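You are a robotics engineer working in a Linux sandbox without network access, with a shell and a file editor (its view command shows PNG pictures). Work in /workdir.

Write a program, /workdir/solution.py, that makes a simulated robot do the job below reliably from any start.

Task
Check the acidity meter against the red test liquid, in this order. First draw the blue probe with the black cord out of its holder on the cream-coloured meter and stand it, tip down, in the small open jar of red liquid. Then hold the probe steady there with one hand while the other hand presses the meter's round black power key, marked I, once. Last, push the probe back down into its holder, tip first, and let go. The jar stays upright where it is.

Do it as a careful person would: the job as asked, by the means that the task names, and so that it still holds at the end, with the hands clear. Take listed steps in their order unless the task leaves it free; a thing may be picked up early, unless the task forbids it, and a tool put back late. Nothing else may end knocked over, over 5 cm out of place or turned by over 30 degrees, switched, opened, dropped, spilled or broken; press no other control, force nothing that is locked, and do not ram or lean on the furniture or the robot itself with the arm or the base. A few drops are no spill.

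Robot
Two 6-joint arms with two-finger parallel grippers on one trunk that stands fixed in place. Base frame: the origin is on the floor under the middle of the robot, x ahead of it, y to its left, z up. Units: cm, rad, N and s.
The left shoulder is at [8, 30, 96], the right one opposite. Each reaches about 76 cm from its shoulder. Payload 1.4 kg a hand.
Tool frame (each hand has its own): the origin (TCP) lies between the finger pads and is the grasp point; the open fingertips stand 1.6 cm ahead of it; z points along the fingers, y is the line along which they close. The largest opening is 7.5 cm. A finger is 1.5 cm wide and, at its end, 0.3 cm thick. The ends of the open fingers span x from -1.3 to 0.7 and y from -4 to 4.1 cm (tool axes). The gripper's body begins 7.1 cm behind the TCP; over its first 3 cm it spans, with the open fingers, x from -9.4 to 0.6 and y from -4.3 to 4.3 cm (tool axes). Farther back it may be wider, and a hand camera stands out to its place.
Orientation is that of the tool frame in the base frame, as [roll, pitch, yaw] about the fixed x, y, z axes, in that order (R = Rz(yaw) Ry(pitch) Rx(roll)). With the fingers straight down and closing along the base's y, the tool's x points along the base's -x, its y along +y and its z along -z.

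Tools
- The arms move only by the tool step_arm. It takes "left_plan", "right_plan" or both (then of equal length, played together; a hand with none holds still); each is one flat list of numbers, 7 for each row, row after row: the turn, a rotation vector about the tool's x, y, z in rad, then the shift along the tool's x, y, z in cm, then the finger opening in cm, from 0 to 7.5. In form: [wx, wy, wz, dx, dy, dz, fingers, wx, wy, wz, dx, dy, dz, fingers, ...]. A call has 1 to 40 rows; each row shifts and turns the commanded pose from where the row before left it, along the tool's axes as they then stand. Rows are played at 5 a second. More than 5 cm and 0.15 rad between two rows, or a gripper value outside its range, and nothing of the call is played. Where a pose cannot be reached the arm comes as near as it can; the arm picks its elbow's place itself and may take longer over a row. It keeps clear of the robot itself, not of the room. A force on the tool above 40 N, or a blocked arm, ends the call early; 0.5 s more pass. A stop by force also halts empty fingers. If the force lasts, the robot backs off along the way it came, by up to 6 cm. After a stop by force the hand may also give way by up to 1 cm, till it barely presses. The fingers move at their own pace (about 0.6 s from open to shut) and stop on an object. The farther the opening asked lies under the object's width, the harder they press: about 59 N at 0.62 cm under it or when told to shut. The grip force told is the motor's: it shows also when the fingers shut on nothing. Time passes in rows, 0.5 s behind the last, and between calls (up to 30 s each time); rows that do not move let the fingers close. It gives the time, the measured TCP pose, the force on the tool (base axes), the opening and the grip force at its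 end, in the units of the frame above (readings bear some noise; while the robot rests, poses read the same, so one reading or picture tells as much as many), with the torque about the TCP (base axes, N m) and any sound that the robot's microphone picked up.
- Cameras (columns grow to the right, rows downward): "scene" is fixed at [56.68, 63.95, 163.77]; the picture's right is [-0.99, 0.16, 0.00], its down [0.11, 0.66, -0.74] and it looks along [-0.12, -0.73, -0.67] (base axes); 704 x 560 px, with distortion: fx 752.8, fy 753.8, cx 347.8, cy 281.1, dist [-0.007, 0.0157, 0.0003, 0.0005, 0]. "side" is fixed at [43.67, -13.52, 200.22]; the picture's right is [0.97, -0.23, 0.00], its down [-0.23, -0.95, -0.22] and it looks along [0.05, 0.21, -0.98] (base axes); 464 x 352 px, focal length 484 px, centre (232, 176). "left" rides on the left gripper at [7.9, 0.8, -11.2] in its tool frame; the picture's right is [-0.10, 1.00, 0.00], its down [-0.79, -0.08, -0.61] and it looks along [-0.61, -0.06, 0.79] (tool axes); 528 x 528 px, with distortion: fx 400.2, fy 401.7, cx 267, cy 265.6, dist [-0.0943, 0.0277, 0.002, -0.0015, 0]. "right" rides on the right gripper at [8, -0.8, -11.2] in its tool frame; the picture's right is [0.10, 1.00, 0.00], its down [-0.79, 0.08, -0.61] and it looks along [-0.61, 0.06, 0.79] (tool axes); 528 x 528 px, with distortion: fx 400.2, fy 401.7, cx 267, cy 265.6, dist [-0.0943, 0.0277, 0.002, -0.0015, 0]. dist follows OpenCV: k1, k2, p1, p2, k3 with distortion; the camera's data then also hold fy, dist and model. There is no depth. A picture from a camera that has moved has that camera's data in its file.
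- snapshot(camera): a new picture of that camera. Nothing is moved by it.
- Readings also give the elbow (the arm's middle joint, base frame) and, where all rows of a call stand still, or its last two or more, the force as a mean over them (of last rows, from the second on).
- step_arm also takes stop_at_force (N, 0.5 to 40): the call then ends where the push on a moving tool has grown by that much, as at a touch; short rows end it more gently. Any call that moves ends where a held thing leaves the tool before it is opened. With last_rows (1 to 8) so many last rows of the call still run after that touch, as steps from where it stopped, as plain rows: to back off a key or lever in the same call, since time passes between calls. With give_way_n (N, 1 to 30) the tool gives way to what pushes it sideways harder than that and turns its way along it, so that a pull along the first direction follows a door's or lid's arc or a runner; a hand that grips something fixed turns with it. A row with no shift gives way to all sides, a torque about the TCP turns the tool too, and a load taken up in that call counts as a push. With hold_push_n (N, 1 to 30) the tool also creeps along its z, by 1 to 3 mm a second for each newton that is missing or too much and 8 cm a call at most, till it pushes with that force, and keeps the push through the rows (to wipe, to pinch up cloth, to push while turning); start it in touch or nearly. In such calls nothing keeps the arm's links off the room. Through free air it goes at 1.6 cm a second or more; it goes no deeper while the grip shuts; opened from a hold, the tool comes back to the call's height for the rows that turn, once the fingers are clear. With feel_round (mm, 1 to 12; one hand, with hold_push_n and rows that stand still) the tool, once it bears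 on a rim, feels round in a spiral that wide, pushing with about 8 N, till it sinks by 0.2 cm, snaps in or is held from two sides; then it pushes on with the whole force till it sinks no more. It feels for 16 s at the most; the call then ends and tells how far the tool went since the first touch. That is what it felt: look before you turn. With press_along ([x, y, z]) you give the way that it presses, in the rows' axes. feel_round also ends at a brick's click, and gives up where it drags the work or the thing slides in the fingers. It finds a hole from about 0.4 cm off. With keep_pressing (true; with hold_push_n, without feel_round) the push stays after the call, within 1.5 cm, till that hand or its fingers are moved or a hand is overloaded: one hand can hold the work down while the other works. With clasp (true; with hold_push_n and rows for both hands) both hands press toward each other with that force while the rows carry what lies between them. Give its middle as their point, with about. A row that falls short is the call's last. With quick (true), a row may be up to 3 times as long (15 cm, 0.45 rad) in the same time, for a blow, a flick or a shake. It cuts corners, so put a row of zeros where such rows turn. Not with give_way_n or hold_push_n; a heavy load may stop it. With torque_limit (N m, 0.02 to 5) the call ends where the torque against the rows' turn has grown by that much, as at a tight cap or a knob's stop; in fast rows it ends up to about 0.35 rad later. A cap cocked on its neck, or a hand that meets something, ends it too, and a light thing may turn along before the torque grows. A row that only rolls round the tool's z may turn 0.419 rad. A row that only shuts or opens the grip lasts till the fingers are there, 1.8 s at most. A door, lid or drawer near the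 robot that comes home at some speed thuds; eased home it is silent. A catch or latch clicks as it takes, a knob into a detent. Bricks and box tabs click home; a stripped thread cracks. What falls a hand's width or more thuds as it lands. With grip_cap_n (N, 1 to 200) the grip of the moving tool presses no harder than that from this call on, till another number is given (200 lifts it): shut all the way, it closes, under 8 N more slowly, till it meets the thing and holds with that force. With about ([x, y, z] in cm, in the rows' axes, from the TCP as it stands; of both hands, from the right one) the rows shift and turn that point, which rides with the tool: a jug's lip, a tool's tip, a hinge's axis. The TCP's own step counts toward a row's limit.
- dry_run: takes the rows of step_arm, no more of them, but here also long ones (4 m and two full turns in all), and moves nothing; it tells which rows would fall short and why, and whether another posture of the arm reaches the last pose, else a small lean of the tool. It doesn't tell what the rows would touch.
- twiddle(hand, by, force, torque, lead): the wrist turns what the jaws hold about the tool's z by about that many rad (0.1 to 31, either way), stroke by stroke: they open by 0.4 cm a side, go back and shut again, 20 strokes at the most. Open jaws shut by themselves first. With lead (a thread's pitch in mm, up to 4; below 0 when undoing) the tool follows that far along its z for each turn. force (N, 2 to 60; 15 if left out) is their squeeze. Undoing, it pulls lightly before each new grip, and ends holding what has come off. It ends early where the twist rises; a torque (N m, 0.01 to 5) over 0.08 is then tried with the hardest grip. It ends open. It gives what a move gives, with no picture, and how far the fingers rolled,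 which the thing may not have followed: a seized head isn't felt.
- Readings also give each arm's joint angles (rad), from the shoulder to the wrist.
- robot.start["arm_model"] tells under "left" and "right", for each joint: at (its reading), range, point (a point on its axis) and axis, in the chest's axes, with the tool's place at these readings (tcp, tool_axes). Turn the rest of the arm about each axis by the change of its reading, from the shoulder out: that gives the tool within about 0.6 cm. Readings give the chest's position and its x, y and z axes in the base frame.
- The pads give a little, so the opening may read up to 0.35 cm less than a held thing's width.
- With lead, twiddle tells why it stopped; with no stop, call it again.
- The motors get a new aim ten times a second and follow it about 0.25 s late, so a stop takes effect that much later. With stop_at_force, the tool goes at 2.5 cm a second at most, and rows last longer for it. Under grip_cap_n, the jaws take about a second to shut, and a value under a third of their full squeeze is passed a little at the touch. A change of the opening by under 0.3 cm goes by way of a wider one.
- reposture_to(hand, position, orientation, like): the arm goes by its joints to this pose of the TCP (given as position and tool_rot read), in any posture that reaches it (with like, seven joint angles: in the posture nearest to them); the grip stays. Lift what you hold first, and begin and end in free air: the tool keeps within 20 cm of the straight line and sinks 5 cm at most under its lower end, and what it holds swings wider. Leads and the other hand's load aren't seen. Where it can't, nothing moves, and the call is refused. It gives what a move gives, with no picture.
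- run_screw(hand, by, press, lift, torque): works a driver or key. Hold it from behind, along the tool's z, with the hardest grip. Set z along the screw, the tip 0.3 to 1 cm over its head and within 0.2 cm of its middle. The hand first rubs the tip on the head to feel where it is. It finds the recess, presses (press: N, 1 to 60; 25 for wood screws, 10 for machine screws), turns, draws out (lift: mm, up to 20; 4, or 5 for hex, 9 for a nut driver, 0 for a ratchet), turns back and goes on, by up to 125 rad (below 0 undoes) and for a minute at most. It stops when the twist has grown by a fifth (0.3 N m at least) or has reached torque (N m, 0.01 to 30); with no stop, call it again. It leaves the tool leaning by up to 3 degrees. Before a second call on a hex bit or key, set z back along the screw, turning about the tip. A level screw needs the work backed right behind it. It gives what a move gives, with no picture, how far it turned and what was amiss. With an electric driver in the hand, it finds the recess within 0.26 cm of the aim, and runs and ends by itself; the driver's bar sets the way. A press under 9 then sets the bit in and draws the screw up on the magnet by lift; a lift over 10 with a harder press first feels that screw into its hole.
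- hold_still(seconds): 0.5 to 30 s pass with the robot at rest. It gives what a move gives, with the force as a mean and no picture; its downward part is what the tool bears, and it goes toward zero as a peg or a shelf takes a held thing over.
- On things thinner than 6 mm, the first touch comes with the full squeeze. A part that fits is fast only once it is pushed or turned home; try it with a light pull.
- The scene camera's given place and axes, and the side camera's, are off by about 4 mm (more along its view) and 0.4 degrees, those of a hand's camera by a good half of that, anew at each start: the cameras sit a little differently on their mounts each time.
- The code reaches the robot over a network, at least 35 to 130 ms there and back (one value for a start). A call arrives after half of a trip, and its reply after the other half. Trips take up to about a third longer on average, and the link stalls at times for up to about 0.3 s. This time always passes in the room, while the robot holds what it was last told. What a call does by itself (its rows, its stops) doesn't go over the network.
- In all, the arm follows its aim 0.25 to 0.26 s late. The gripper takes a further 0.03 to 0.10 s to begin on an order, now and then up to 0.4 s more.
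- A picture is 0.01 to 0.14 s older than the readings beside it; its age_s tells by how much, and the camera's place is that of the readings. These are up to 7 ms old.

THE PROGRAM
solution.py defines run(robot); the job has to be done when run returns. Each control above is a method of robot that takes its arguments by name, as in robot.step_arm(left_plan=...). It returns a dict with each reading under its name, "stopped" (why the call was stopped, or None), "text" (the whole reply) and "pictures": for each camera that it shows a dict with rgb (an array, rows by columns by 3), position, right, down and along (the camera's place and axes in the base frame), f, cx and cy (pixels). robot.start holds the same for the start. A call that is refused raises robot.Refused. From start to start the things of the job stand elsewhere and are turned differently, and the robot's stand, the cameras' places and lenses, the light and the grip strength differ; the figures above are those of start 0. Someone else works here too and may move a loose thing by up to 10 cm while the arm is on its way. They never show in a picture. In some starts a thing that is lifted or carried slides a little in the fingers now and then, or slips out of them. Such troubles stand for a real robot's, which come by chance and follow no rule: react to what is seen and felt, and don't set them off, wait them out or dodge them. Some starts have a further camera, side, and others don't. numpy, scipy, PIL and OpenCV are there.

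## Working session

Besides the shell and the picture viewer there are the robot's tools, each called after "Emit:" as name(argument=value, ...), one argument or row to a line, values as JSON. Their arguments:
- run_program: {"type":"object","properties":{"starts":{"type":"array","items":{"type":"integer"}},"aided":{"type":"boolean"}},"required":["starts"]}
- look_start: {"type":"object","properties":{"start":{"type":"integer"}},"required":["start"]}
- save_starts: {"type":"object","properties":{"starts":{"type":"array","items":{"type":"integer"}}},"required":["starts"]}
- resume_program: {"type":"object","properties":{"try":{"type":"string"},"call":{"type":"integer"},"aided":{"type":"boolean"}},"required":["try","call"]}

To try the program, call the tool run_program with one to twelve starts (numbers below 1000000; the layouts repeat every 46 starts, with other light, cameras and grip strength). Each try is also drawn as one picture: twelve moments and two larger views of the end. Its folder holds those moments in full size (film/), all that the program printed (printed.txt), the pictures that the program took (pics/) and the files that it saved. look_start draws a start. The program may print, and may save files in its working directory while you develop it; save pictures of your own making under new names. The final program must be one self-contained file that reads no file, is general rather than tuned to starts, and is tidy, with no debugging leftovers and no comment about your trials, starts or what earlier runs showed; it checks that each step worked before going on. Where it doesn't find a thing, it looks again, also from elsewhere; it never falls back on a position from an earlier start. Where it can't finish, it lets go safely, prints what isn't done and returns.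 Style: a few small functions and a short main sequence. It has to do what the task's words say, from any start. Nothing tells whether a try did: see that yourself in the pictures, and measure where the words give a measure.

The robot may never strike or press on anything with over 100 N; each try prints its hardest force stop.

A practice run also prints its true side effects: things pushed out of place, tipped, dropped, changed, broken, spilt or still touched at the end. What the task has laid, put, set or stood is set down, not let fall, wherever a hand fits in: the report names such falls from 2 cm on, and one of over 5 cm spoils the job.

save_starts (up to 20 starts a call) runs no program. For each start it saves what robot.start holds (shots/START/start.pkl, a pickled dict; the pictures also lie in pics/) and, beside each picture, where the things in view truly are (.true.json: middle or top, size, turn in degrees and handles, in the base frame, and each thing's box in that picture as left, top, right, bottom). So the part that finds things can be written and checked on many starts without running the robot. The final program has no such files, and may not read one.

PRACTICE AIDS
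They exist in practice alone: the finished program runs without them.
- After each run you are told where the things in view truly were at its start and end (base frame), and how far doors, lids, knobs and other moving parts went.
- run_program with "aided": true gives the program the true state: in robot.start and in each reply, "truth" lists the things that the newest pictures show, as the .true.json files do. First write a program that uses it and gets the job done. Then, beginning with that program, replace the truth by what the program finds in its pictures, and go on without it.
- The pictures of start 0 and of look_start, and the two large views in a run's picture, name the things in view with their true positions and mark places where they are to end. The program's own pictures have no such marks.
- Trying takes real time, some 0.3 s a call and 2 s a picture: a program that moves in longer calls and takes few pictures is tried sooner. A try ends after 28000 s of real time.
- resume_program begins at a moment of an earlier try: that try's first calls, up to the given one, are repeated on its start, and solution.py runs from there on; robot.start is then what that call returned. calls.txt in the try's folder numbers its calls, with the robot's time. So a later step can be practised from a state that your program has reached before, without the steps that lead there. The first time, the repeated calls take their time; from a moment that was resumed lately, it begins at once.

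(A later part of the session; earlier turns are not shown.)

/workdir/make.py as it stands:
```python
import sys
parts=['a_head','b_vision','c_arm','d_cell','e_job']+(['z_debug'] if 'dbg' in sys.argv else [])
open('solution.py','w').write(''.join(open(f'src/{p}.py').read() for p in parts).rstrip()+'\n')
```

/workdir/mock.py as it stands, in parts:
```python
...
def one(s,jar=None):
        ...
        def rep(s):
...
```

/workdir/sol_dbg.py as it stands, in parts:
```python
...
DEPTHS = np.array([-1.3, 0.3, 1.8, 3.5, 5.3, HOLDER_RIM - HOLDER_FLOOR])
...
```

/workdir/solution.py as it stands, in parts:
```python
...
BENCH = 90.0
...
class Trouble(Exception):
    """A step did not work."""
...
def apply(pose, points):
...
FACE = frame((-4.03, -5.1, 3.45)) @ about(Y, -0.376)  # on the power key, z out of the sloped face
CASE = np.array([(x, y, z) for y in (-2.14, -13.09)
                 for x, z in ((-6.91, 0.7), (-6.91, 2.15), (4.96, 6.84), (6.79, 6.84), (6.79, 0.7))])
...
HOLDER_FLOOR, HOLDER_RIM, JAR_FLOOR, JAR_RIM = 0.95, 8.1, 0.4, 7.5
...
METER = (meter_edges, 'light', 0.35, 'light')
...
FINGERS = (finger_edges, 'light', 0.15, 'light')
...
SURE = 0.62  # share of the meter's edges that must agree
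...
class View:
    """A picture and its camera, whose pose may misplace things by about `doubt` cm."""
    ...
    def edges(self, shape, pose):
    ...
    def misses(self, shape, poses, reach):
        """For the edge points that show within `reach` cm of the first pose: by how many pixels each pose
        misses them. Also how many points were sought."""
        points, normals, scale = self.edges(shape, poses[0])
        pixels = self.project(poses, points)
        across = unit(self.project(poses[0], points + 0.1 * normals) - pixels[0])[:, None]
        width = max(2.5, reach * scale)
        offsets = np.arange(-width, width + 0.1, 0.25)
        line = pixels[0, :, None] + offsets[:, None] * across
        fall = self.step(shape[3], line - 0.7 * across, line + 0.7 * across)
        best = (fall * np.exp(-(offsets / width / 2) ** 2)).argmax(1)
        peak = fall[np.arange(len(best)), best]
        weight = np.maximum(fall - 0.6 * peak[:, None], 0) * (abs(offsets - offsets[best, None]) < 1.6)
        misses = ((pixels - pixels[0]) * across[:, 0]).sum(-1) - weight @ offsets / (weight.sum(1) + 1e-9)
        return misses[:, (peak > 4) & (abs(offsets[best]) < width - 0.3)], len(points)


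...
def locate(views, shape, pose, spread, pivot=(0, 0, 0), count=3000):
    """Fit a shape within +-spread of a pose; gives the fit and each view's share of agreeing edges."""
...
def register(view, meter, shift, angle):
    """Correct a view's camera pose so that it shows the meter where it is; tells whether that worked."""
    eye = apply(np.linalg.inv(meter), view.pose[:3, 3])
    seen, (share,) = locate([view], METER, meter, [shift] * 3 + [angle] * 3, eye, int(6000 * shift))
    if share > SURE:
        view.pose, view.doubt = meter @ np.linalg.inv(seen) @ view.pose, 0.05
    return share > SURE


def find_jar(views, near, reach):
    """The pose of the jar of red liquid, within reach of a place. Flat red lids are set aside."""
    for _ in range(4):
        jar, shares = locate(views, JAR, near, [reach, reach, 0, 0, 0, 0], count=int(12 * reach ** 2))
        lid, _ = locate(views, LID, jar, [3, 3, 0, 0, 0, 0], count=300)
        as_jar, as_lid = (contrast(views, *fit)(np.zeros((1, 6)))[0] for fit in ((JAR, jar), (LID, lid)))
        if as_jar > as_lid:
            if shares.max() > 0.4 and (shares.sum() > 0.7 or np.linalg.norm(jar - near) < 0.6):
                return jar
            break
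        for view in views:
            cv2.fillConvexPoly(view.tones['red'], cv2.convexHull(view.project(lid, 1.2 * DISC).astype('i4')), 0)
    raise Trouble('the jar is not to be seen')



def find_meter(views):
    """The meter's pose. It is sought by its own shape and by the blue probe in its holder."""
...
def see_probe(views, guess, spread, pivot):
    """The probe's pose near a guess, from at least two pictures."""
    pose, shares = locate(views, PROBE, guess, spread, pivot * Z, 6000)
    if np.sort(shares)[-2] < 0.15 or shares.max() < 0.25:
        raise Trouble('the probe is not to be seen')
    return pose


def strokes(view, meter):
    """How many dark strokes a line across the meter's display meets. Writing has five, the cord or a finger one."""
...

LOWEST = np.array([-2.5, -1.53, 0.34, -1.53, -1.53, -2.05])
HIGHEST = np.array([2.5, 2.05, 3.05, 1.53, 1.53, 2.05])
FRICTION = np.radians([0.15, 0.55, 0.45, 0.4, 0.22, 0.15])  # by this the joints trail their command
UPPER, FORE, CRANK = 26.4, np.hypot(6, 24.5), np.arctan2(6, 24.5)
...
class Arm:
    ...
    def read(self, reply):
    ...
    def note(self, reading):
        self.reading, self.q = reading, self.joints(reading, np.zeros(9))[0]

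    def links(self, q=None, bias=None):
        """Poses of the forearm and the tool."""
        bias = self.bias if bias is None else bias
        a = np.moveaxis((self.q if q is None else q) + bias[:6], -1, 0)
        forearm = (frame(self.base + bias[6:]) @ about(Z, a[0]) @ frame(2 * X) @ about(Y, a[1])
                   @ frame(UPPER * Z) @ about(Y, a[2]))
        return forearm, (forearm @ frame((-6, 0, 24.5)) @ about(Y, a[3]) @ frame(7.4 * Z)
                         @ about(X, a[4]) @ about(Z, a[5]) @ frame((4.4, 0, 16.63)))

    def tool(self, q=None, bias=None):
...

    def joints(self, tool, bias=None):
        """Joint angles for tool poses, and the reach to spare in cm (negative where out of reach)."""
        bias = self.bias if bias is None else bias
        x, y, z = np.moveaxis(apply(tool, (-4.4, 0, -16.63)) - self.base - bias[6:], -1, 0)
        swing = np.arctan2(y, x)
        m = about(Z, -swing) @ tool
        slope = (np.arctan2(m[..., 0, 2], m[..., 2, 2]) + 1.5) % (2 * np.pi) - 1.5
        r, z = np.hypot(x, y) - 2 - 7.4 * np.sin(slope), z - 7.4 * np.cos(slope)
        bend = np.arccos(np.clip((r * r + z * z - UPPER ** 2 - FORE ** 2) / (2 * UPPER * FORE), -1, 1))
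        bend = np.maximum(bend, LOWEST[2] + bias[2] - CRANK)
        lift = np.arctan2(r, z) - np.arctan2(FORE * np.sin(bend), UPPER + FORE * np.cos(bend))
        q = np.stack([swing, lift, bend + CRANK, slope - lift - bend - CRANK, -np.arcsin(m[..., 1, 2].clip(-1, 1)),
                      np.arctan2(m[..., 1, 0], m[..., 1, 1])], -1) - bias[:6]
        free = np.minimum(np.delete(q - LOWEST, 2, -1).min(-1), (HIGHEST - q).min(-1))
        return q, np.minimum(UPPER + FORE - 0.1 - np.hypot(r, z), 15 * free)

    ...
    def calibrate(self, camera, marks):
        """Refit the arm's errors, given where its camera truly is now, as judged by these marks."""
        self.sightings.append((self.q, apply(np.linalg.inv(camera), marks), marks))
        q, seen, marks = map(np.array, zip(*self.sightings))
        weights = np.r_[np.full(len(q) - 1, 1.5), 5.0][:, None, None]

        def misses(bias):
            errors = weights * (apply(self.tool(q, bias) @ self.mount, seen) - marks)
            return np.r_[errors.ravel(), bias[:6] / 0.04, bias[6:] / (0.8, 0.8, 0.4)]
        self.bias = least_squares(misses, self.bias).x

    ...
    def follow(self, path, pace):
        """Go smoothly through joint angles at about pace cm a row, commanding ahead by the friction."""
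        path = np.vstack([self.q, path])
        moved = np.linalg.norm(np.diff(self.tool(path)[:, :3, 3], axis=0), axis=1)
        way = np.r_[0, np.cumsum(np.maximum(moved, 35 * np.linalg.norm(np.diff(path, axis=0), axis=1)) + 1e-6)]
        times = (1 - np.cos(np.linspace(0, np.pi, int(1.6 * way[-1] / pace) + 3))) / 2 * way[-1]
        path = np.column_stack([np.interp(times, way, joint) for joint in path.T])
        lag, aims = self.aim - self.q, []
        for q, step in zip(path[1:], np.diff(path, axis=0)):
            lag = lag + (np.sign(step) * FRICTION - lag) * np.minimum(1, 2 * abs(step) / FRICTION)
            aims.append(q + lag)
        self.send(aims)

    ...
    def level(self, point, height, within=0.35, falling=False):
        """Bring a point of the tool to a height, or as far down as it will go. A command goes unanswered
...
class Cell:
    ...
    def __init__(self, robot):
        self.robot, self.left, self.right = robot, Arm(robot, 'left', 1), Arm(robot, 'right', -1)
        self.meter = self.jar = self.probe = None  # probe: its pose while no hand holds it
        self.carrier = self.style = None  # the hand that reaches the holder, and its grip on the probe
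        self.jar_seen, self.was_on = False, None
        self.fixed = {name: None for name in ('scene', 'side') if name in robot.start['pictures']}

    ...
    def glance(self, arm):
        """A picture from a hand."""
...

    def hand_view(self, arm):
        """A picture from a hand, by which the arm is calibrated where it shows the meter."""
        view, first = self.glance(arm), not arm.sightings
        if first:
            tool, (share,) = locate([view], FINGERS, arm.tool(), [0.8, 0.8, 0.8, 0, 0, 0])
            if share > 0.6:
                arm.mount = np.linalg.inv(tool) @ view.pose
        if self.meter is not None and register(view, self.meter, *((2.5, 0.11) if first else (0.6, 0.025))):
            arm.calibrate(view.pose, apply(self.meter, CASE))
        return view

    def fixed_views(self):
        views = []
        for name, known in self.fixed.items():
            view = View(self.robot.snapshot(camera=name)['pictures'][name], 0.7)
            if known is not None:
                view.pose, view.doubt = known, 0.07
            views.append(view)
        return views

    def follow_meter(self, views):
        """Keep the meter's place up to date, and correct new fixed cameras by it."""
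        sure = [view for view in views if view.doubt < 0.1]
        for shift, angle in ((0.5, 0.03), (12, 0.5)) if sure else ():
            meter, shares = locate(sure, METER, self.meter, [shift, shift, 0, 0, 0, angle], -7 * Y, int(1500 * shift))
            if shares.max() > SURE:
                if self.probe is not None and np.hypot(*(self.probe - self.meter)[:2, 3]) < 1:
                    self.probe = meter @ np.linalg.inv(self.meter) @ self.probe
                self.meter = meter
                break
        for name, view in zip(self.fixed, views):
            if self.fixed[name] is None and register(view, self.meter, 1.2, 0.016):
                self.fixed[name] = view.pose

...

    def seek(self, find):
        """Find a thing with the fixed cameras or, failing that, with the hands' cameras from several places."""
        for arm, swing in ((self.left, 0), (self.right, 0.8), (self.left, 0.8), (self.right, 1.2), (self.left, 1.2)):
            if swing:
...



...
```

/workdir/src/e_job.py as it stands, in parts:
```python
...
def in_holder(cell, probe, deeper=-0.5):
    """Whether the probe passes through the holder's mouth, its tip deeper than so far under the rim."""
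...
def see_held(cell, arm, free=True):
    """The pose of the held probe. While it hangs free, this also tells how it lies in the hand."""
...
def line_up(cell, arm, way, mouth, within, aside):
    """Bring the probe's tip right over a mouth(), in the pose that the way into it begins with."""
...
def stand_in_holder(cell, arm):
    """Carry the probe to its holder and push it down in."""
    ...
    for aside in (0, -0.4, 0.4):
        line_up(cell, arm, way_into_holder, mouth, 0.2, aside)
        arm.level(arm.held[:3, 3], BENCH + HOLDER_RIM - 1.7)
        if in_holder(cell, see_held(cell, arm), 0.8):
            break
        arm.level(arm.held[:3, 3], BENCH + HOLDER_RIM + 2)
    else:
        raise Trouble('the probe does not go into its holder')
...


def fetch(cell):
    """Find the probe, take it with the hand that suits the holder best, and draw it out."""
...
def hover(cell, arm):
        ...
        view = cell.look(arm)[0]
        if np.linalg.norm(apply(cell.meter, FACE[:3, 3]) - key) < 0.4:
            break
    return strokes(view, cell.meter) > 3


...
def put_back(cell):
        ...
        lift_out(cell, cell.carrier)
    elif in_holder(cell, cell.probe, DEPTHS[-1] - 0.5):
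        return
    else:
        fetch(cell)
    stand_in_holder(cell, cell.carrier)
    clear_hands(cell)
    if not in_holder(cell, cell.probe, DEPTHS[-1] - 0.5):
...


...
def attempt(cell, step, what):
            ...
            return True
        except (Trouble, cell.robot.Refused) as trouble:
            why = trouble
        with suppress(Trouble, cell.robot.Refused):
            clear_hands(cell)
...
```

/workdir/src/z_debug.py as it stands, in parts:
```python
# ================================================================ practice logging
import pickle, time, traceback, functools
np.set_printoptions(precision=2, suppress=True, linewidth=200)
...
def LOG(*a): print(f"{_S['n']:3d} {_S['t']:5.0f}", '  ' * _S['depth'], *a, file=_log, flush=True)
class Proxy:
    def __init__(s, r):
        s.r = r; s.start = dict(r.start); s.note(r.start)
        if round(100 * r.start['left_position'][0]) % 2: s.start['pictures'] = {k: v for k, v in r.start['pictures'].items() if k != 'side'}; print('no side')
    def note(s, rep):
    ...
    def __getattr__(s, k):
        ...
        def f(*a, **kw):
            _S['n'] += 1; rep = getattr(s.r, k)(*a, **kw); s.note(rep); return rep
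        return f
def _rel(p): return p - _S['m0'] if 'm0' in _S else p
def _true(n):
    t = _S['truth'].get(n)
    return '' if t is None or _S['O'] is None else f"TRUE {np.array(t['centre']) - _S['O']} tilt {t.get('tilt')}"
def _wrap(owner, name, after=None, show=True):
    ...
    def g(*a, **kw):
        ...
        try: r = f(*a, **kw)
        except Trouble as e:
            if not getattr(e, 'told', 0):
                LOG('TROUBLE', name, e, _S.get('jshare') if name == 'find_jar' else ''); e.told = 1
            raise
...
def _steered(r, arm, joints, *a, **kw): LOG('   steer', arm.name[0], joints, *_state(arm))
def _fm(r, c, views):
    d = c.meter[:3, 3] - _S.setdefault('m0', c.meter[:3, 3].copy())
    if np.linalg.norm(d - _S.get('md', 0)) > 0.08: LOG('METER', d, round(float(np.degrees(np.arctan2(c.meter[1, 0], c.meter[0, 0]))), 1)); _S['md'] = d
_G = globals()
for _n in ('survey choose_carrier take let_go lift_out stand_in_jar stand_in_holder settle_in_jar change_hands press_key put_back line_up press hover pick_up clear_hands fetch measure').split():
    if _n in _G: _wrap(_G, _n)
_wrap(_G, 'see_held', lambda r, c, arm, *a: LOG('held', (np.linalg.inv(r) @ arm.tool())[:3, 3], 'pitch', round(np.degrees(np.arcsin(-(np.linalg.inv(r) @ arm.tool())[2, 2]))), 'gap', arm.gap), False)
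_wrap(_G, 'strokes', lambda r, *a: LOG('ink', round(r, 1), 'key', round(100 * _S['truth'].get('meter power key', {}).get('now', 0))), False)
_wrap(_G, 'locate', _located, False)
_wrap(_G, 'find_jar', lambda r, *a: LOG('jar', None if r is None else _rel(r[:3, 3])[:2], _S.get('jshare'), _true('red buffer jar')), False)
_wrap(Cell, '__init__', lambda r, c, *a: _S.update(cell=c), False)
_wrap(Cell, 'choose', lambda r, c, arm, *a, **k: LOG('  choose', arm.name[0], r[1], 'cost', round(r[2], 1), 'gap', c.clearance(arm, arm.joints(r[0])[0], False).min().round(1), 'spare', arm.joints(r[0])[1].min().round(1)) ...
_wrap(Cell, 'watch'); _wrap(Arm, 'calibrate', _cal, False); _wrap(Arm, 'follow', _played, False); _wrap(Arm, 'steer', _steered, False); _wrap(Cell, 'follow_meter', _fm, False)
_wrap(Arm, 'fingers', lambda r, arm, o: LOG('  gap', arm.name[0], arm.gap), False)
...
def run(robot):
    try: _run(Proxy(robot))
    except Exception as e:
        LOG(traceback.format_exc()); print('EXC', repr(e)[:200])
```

```bash
cd /workdir; cp -r src bak/src5; python - <<'E'
import re
def sub(f,a,b,n=1):
    s=open(f).read(); assert s.count(a)>=1,(f,a); assert n!=1 or s.count(a)==1,(f,a,s.count(a)); open(f,'w').write(s.replace(a,b))
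A,B,C,D,E_,Z=['src/%s.py'%n for n in 'a_head b_vision c_arm d_cell e_job z_debug'.split()]
# elbow
sub(C,"LOWEST = np.array([-2.5, -1.53, 0.34, -1.53, -1.53, -2.05])","LOWEST = np.array([-2.5, -1.53, 0.44, -1.53, -1.53, -2.05])  # the elbow stays bent, lest it snap through")
sub(C,"""        self.reading, self.q = reading, self.joints(reading, np.zeros(9))[0]
""","""        self.reading = reading
        self.q, self.exact = (self.joints(reading, np.zeros(9), elbow)[0] for elbow in (LOWEST[2], 0))
""")
sub(C,"a = np.moveaxis((self.q if q is None else q) + bias[:6], -1, 0)","a = np.moveaxis((self.exact if q is None else q) + bias[:6], -1, 0)")
sub(C,"def joints(self, tool, bias=None):","def joints(self, tool, bias=None, elbow=LOWEST[2]):")
sub(C,"bend = np.maximum(bend, LOWEST[2] + bias[2] - CRANK)","bend = np.maximum(bend, elbow + bias[2] - CRANK)")
sub(C,"self.sightings.append((self.q, ","self.sightings.append((self.exact, ")
sub(C,"lag, aims = self.aim - self.q, []","lag, aims = np.clip(self.aim - self.q, -FRICTION, FRICTION), []")
# vision
sub(B,"""        \"\"\"For the edge points that show within `reach` cm of the first pose: by how many pixels each pose
        misses them. Also how many points were sought.\"\"\"""","""        \"\"\"For the edge points that show within `reach` cm of the first pose: by how many pixels (coarser ones
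        from close by) each pose misses them. Also how many points were sought.\"\"\"""")
sub(B,"return misses[:, (peak > 4) & (abs(offsets[best]) < width - 0.3)], len(points)","return misses[:, (peak > 4) & (abs(offsets[best]) < width - 0.3)] / max(1, 0.07 * scale), len(points)")
sub(B,"""    \"\"\"The probe's pose near a guess, from at least two pictures.\"\"\"""","""    \"\"\"The probe's pose near a guess. Of several pictures, at least two have to show it.\"\"\"""")
sub(B,"if np.sort(shares)[-2] < 0.15 or","if np.sort(shares)[-2:][0] < 0.15 or")
sub(B,"the jar is not to be seen')\n\n\n\n","the jar is not to be seen')\n\n\n")
# cell
s=open(D).read()
a=s.index("    def hand_view(self, arm):"); b=s.index("    def fixed_views")
s=s[:a]+'''    def correct(self, arm, view):
        """Calibrate an arm by its picture of the meter; tells whether that shows the meter."""
        first = not arm.sightings
        if first:
            tool, (share,) = locate([view], FINGERS, arm.tool(), [0.8, 0.8, 0.8, 0, 0, 0])
            if share > 0.6:
                arm.mount = np.linalg.inv(tool) @ view.pose
        share = register(view, self.meter, *((2.5, 0.11) if first else (0.6, 0.025)))
        if share > SURE:
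            arm.calibrate(view.pose, apply(self.meter, CASE))
        return share > 0.45

'''+s[b:]
a=s.index("    def follow_meter"); b=s.index("    def seek")
s=s[:a]+'''    def follow_meter(self, views, reach):
        """Keep the meter's place up to date; tells whether it is seen within reach of the last one."""
        if not views:
            return False
        meter, shares = locate(views, METER, self.meter, [reach, reach, 0, 0, 0, reach / 20], -7 * Y, int(1500 * reach))
        if shares.max() > SURE:
            if self.probe is not None and np.hypot(*(self.probe - self.meter)[:2, 3]) < 1:
                self.probe = meter @ np.linalg.inv(self.meter) @ self.probe
            self.meter = meter
        return shares.max() > SURE

    def look(self, *arms):
        """New pictures from these hands and the fixed cameras. They keep the places of meter and jar up to date,
        and the meter serves to correct the cameras."""
        hands, fixed = [self.glance(arm) for arm in arms], self.fixed_views()
        sure = [view for view in fixed if view.doubt < 0.1]
        if self.meter is not None:
            for views, reach in ((sure, 0.5), (sure, 12), (hands, 12)):
                self.meter_seen = any([self.follow_meter(views, reach), *map(self.correct, arms, hands)])
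                if self.meter_seen:
                    break
            for name, view in zip(self.fixed, fixed):
                if self.fixed[name] is None and register(view, self.meter, 1.2, 0.016) > SURE:
                    self.fixed[name] = view.pose
        if self.jar is not None:
            self.jar_seen = False
            with suppress(Trouble):
                self.jar, self.jar_seen = find_jar(hands + fixed, self.jar, 12), True
        return hands + fixed

'''+s[b:]
s=s.replace("self.jar_seen, self.was_on = False, None","self.meter_seen = self.jar_seen = False  # in the latest pictures\n        self.was_on = None")
open(D,'w').write(s)
sub(B,"""so that it shows the meter where it is; tells whether that worked.\"\"\"""","""so that it shows the meter where it is; gives the share of agreeing edges.\"\"\"""")
sub(B,"""0.05
    return share > SURE""","""0.05
    return share""")
# job
sub(E_,"""        line_up(cell, arm, way_into_holder, mouth, 0.2, aside)
        arm.level(arm.held[:3, 3], BENCH + HOLDER_RIM - 1.7)
        if in_holder(cell, see_held(cell, arm), 0.8):
            break
""","""        line_up(cell, arm, way_into_holder, mouth, 0.2, aside)
        if cell.meter_seen:
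            arm.level(arm.held[:3, 3], BENCH + HOLDER_RIM - 1.7)
            if in_holder(cell, see_held(cell, arm), 0.8):
                break
""")
sub(E_,"""        if np.linalg.norm(apply(cell.meter, FACE[:3, 3]) - key) < 0.4:
            break
    return strokes(view, cell.meter) > 3
""","""        if cell.meter_seen and np.linalg.norm(apply(cell.meter, FACE[:3, 3]) - key) < 0.4:
            return strokes(view, cell.meter) > 3
    raise Trouble('the power key is not to be seen')
""")
sub(E_,"""    elif in_holder(cell, cell.probe, DEPTHS[-1] - 0.5):
        return
    else:
        fetch(cell)
    stand_in_holder(cell, cell.carrier)
""","""    elif not in_holder(cell, cell.probe, DEPTHS[-1] - 0.5):
        fetch(cell)
    if cell.probe is None:
        stand_in_holder(cell, cell.carrier)
""")
sub(E_,"""        except (Trouble, cell.robot.Refused) as trouble:
            why = trouble
        with suppress(Trouble, cell.robot.Refused):""","""        except Exception as trouble:
            why = trouble
        with suppress(Exception):""")
# debug
sub(Z,"""            _S['n'] += 1; rep = getattr(s.r, k)(*a, **kw); s.note(rep); return rep""","""            _S['n'] += 1; rep = getattr(s.r, k)(*a, **kw); s.note(rep)
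            if k == 'snapshot':
                _S['k'] = _S.get('k', -1) + 1; rep['pictures'][kw['camera']]['tag'] = _S['k']
            for h in ('left', 'right'):
                if rep.get(h + '_joint angles', [1] * 7)[3] < 0.3: LOG('ELBOW', h, rep[h + '_joint angles'][3])
            return rep""")
sub(Z,"""        except Trouble as e:
            if not getattr(e, 'told', 0):
""","""        except Exception as e:
            if not getattr(e, 'told', 0):
                if not isinstance(e, Trouble): LOG('CRASH', traceback.format_exc()); print('CRASH', repr(e)[:100])
""")
sub(Z,"def _fm(r, c, views):","def _fm(r, c, views, reach):\n    if views and (reach > 1 or not r): LOG('meter?', reach, r, _S['share'])")
sub(Z,"_G = globals()\n","""_G = globals()
_v0 = View.__init__
def _v1(v, picture, doubt): _v0(v, picture, doubt); v.tag = picture.get('tag')
View.__init__ = _v1
_sp0 = see_probe
def see_probe(views, guess, spread, pivot):
    _S['fits'].append(dict(n=_S['n'], views=[{k: x for k, x in vars(v).items() if k != 'tones'} for v in views], guess=guess, spread=spread, pivot=pivot, truth=_S['truth'].get('meter probe'), O=_S['O'], m0=_S.get('m0'), meter=_S['cell'].meter, jar=_S['cell'].jar))
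    pickle.dump(_S['fits'], open('fits.pkl', 'wb'))
    return _sp0(views, guess, spread, pivot)
""")
E
python make.py dbg; python -c "
import ast;ast.parse(open('solution.py').read())"; cat mock.py | head -60; df -h . | tail -1
```

```text
import sys,time,os
from util import load
src=''.join(open(f'src/{p}.py').read() for p in['a_head','b_vision','c_arm','d_cell','e_job'])
dbg=open('src/z_debug.py').read()
os.makedirs('mock',exist_ok=True)
def one(s,jar=None):
    G={};exec(src,G);np=G['np'];frame=G['frame'];Rot=G['Rotation'];Z=G['Z']
    d,T=load(s);O=np.array(T['meter probe']['centre'])*[1,1,0]+[0,0,90];J=np.array(T['red buffer jar']['centre'])*[1,1,0]+[0,0,90]
    if jar is not None: J=J+jar
    class R:
        start=d
        class Refused(Exception): pass
        def hold_still(s,seconds): return s.rep()
        def __init__(s): s.p={h:frame(d[h+'_position'],Rot.from_euler('xyz',d[h+'_tool_rot']).as_matrix()) for h in('left','right')};s.o={h:7.5 for h in s.p};s.t=0;s.n=0
        def rep(s):
            r=dict(stopped=None,text='',time_s=s.t,pictures=d['pictures'])
            for h,p in s.p.items(): r.update({h+'_position':p[:3,3],h+'_tool_rot':Rot.from_matrix(p[:3,:3]).as_euler('xyz'),h+'_opening':max(s.o[h],1.45),h+'_contact_force':0})
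            return r
        def step_arm(s,**kw):
            for h in s.p:
                for r in np.reshape(kw.get(h+'_plan',[]),(-1,7)):
                    assert np.linalg.norm(r[:3])<.15 and np.linalg.norm(r[3:6])<5,r
                    s.p[h]=s.p[h]@frame(r[3:6],Rot.from_rotvec(r[:3]).as_matrix());s.o[h]=r[6];s.t+=.2
            s.t+=.5;return s.rep()
        def snapshot(s,camera): s.n+=1;return s.rep()
    G['FRICTION']=G['FRICTION']*1e-6
    class V: doubt=0
    def hv(c,arm): arm.sightings=[1];c.robot.snapshot(camera=arm.name);return V()
    def fv(c): c.robot.snapshot(camera='scene');c.robot.snapshot(camera='side');return [V(),V()]
    G['Cell'].hand_view=G['Cell'].glance=hv;G['Cell'].follow_meter=lambda *a:0;I=iter([0]+[5]*99);G['strokes']=lambda *a:next(I);G['Cell'].fixed_views=fv
    G['find_meter']=lambda v:frame(O);G['find_jar']=lambda *a:frame(J)
    def loc(views,shape,guess,spread,*a):
        if spread[3]<.2 and spread[2]<1 and np.hypot(*(G['_S']['cell'].probe[:2,3]-O[:2]))>3: return guess,np.zeros(len(views))
        if spread[3]>.4:
            w=O+[2,2,0]-J;w/=np.linalg.norm(w);guess=frame(J+[0,0,3.9])@G['turn'](np.cross(Z,w)*.35)@frame(-3.7*Z)
        return guess,np.ones(len(views))
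    G['locate']=loc
    exec(dbg.replace("'log.txt'",f"'mock/{s}.txt'"),G)
    r=R();t=time.time();G['run'](r)
    L=open(f'mock/{s}.txt').read().split('\n');ch=[l for l in L if ' choose ' in l and 'cost' in l]
    print(s,O[:2],J[:2].round(1),'swap' if any('change_hands' in l for l in L) else '    ','t',round(r.t),'pics',r.n,'cpu',round(time.time()-t),'gap',min([float(l.split('gap')[1].split()[0]) for l in ch]+[9]),'cost',max([float(l.split('cost')[1].split()[0]) for l in ch]+[0]),[l.split('TROUBLE')[1] for l in L if 'TROUBLE' in l and 'see_probe' not in l][:4],flush=True)
if __name__=='__main__':
    for s in sys.argv[1:]: one(int(s))
/dev/vda        252G  3.9G   78G   5% /
```

```bash
cd /workdir; sed -i "s/if round(100 \* r.start\['left_position'\]\[0\]) % 2: s.start/if round(100 * r.start['left_position'][0]) % NOSIDE == 0: s.start/; s/^import pickle, time, traceback, functools/import pickle, time, traceback, functools\nNOSIDE = 1/" src/z_debug.py; python make.py dbg; grep -n NOSIDE solution.py | cut -c1-100
```

```text
1017:NOSIDE = 1
1024:        if round(100 * r.start['left_position'][0]) % NOSIDE == 0: s.start['pictures'] = {k: v 
```

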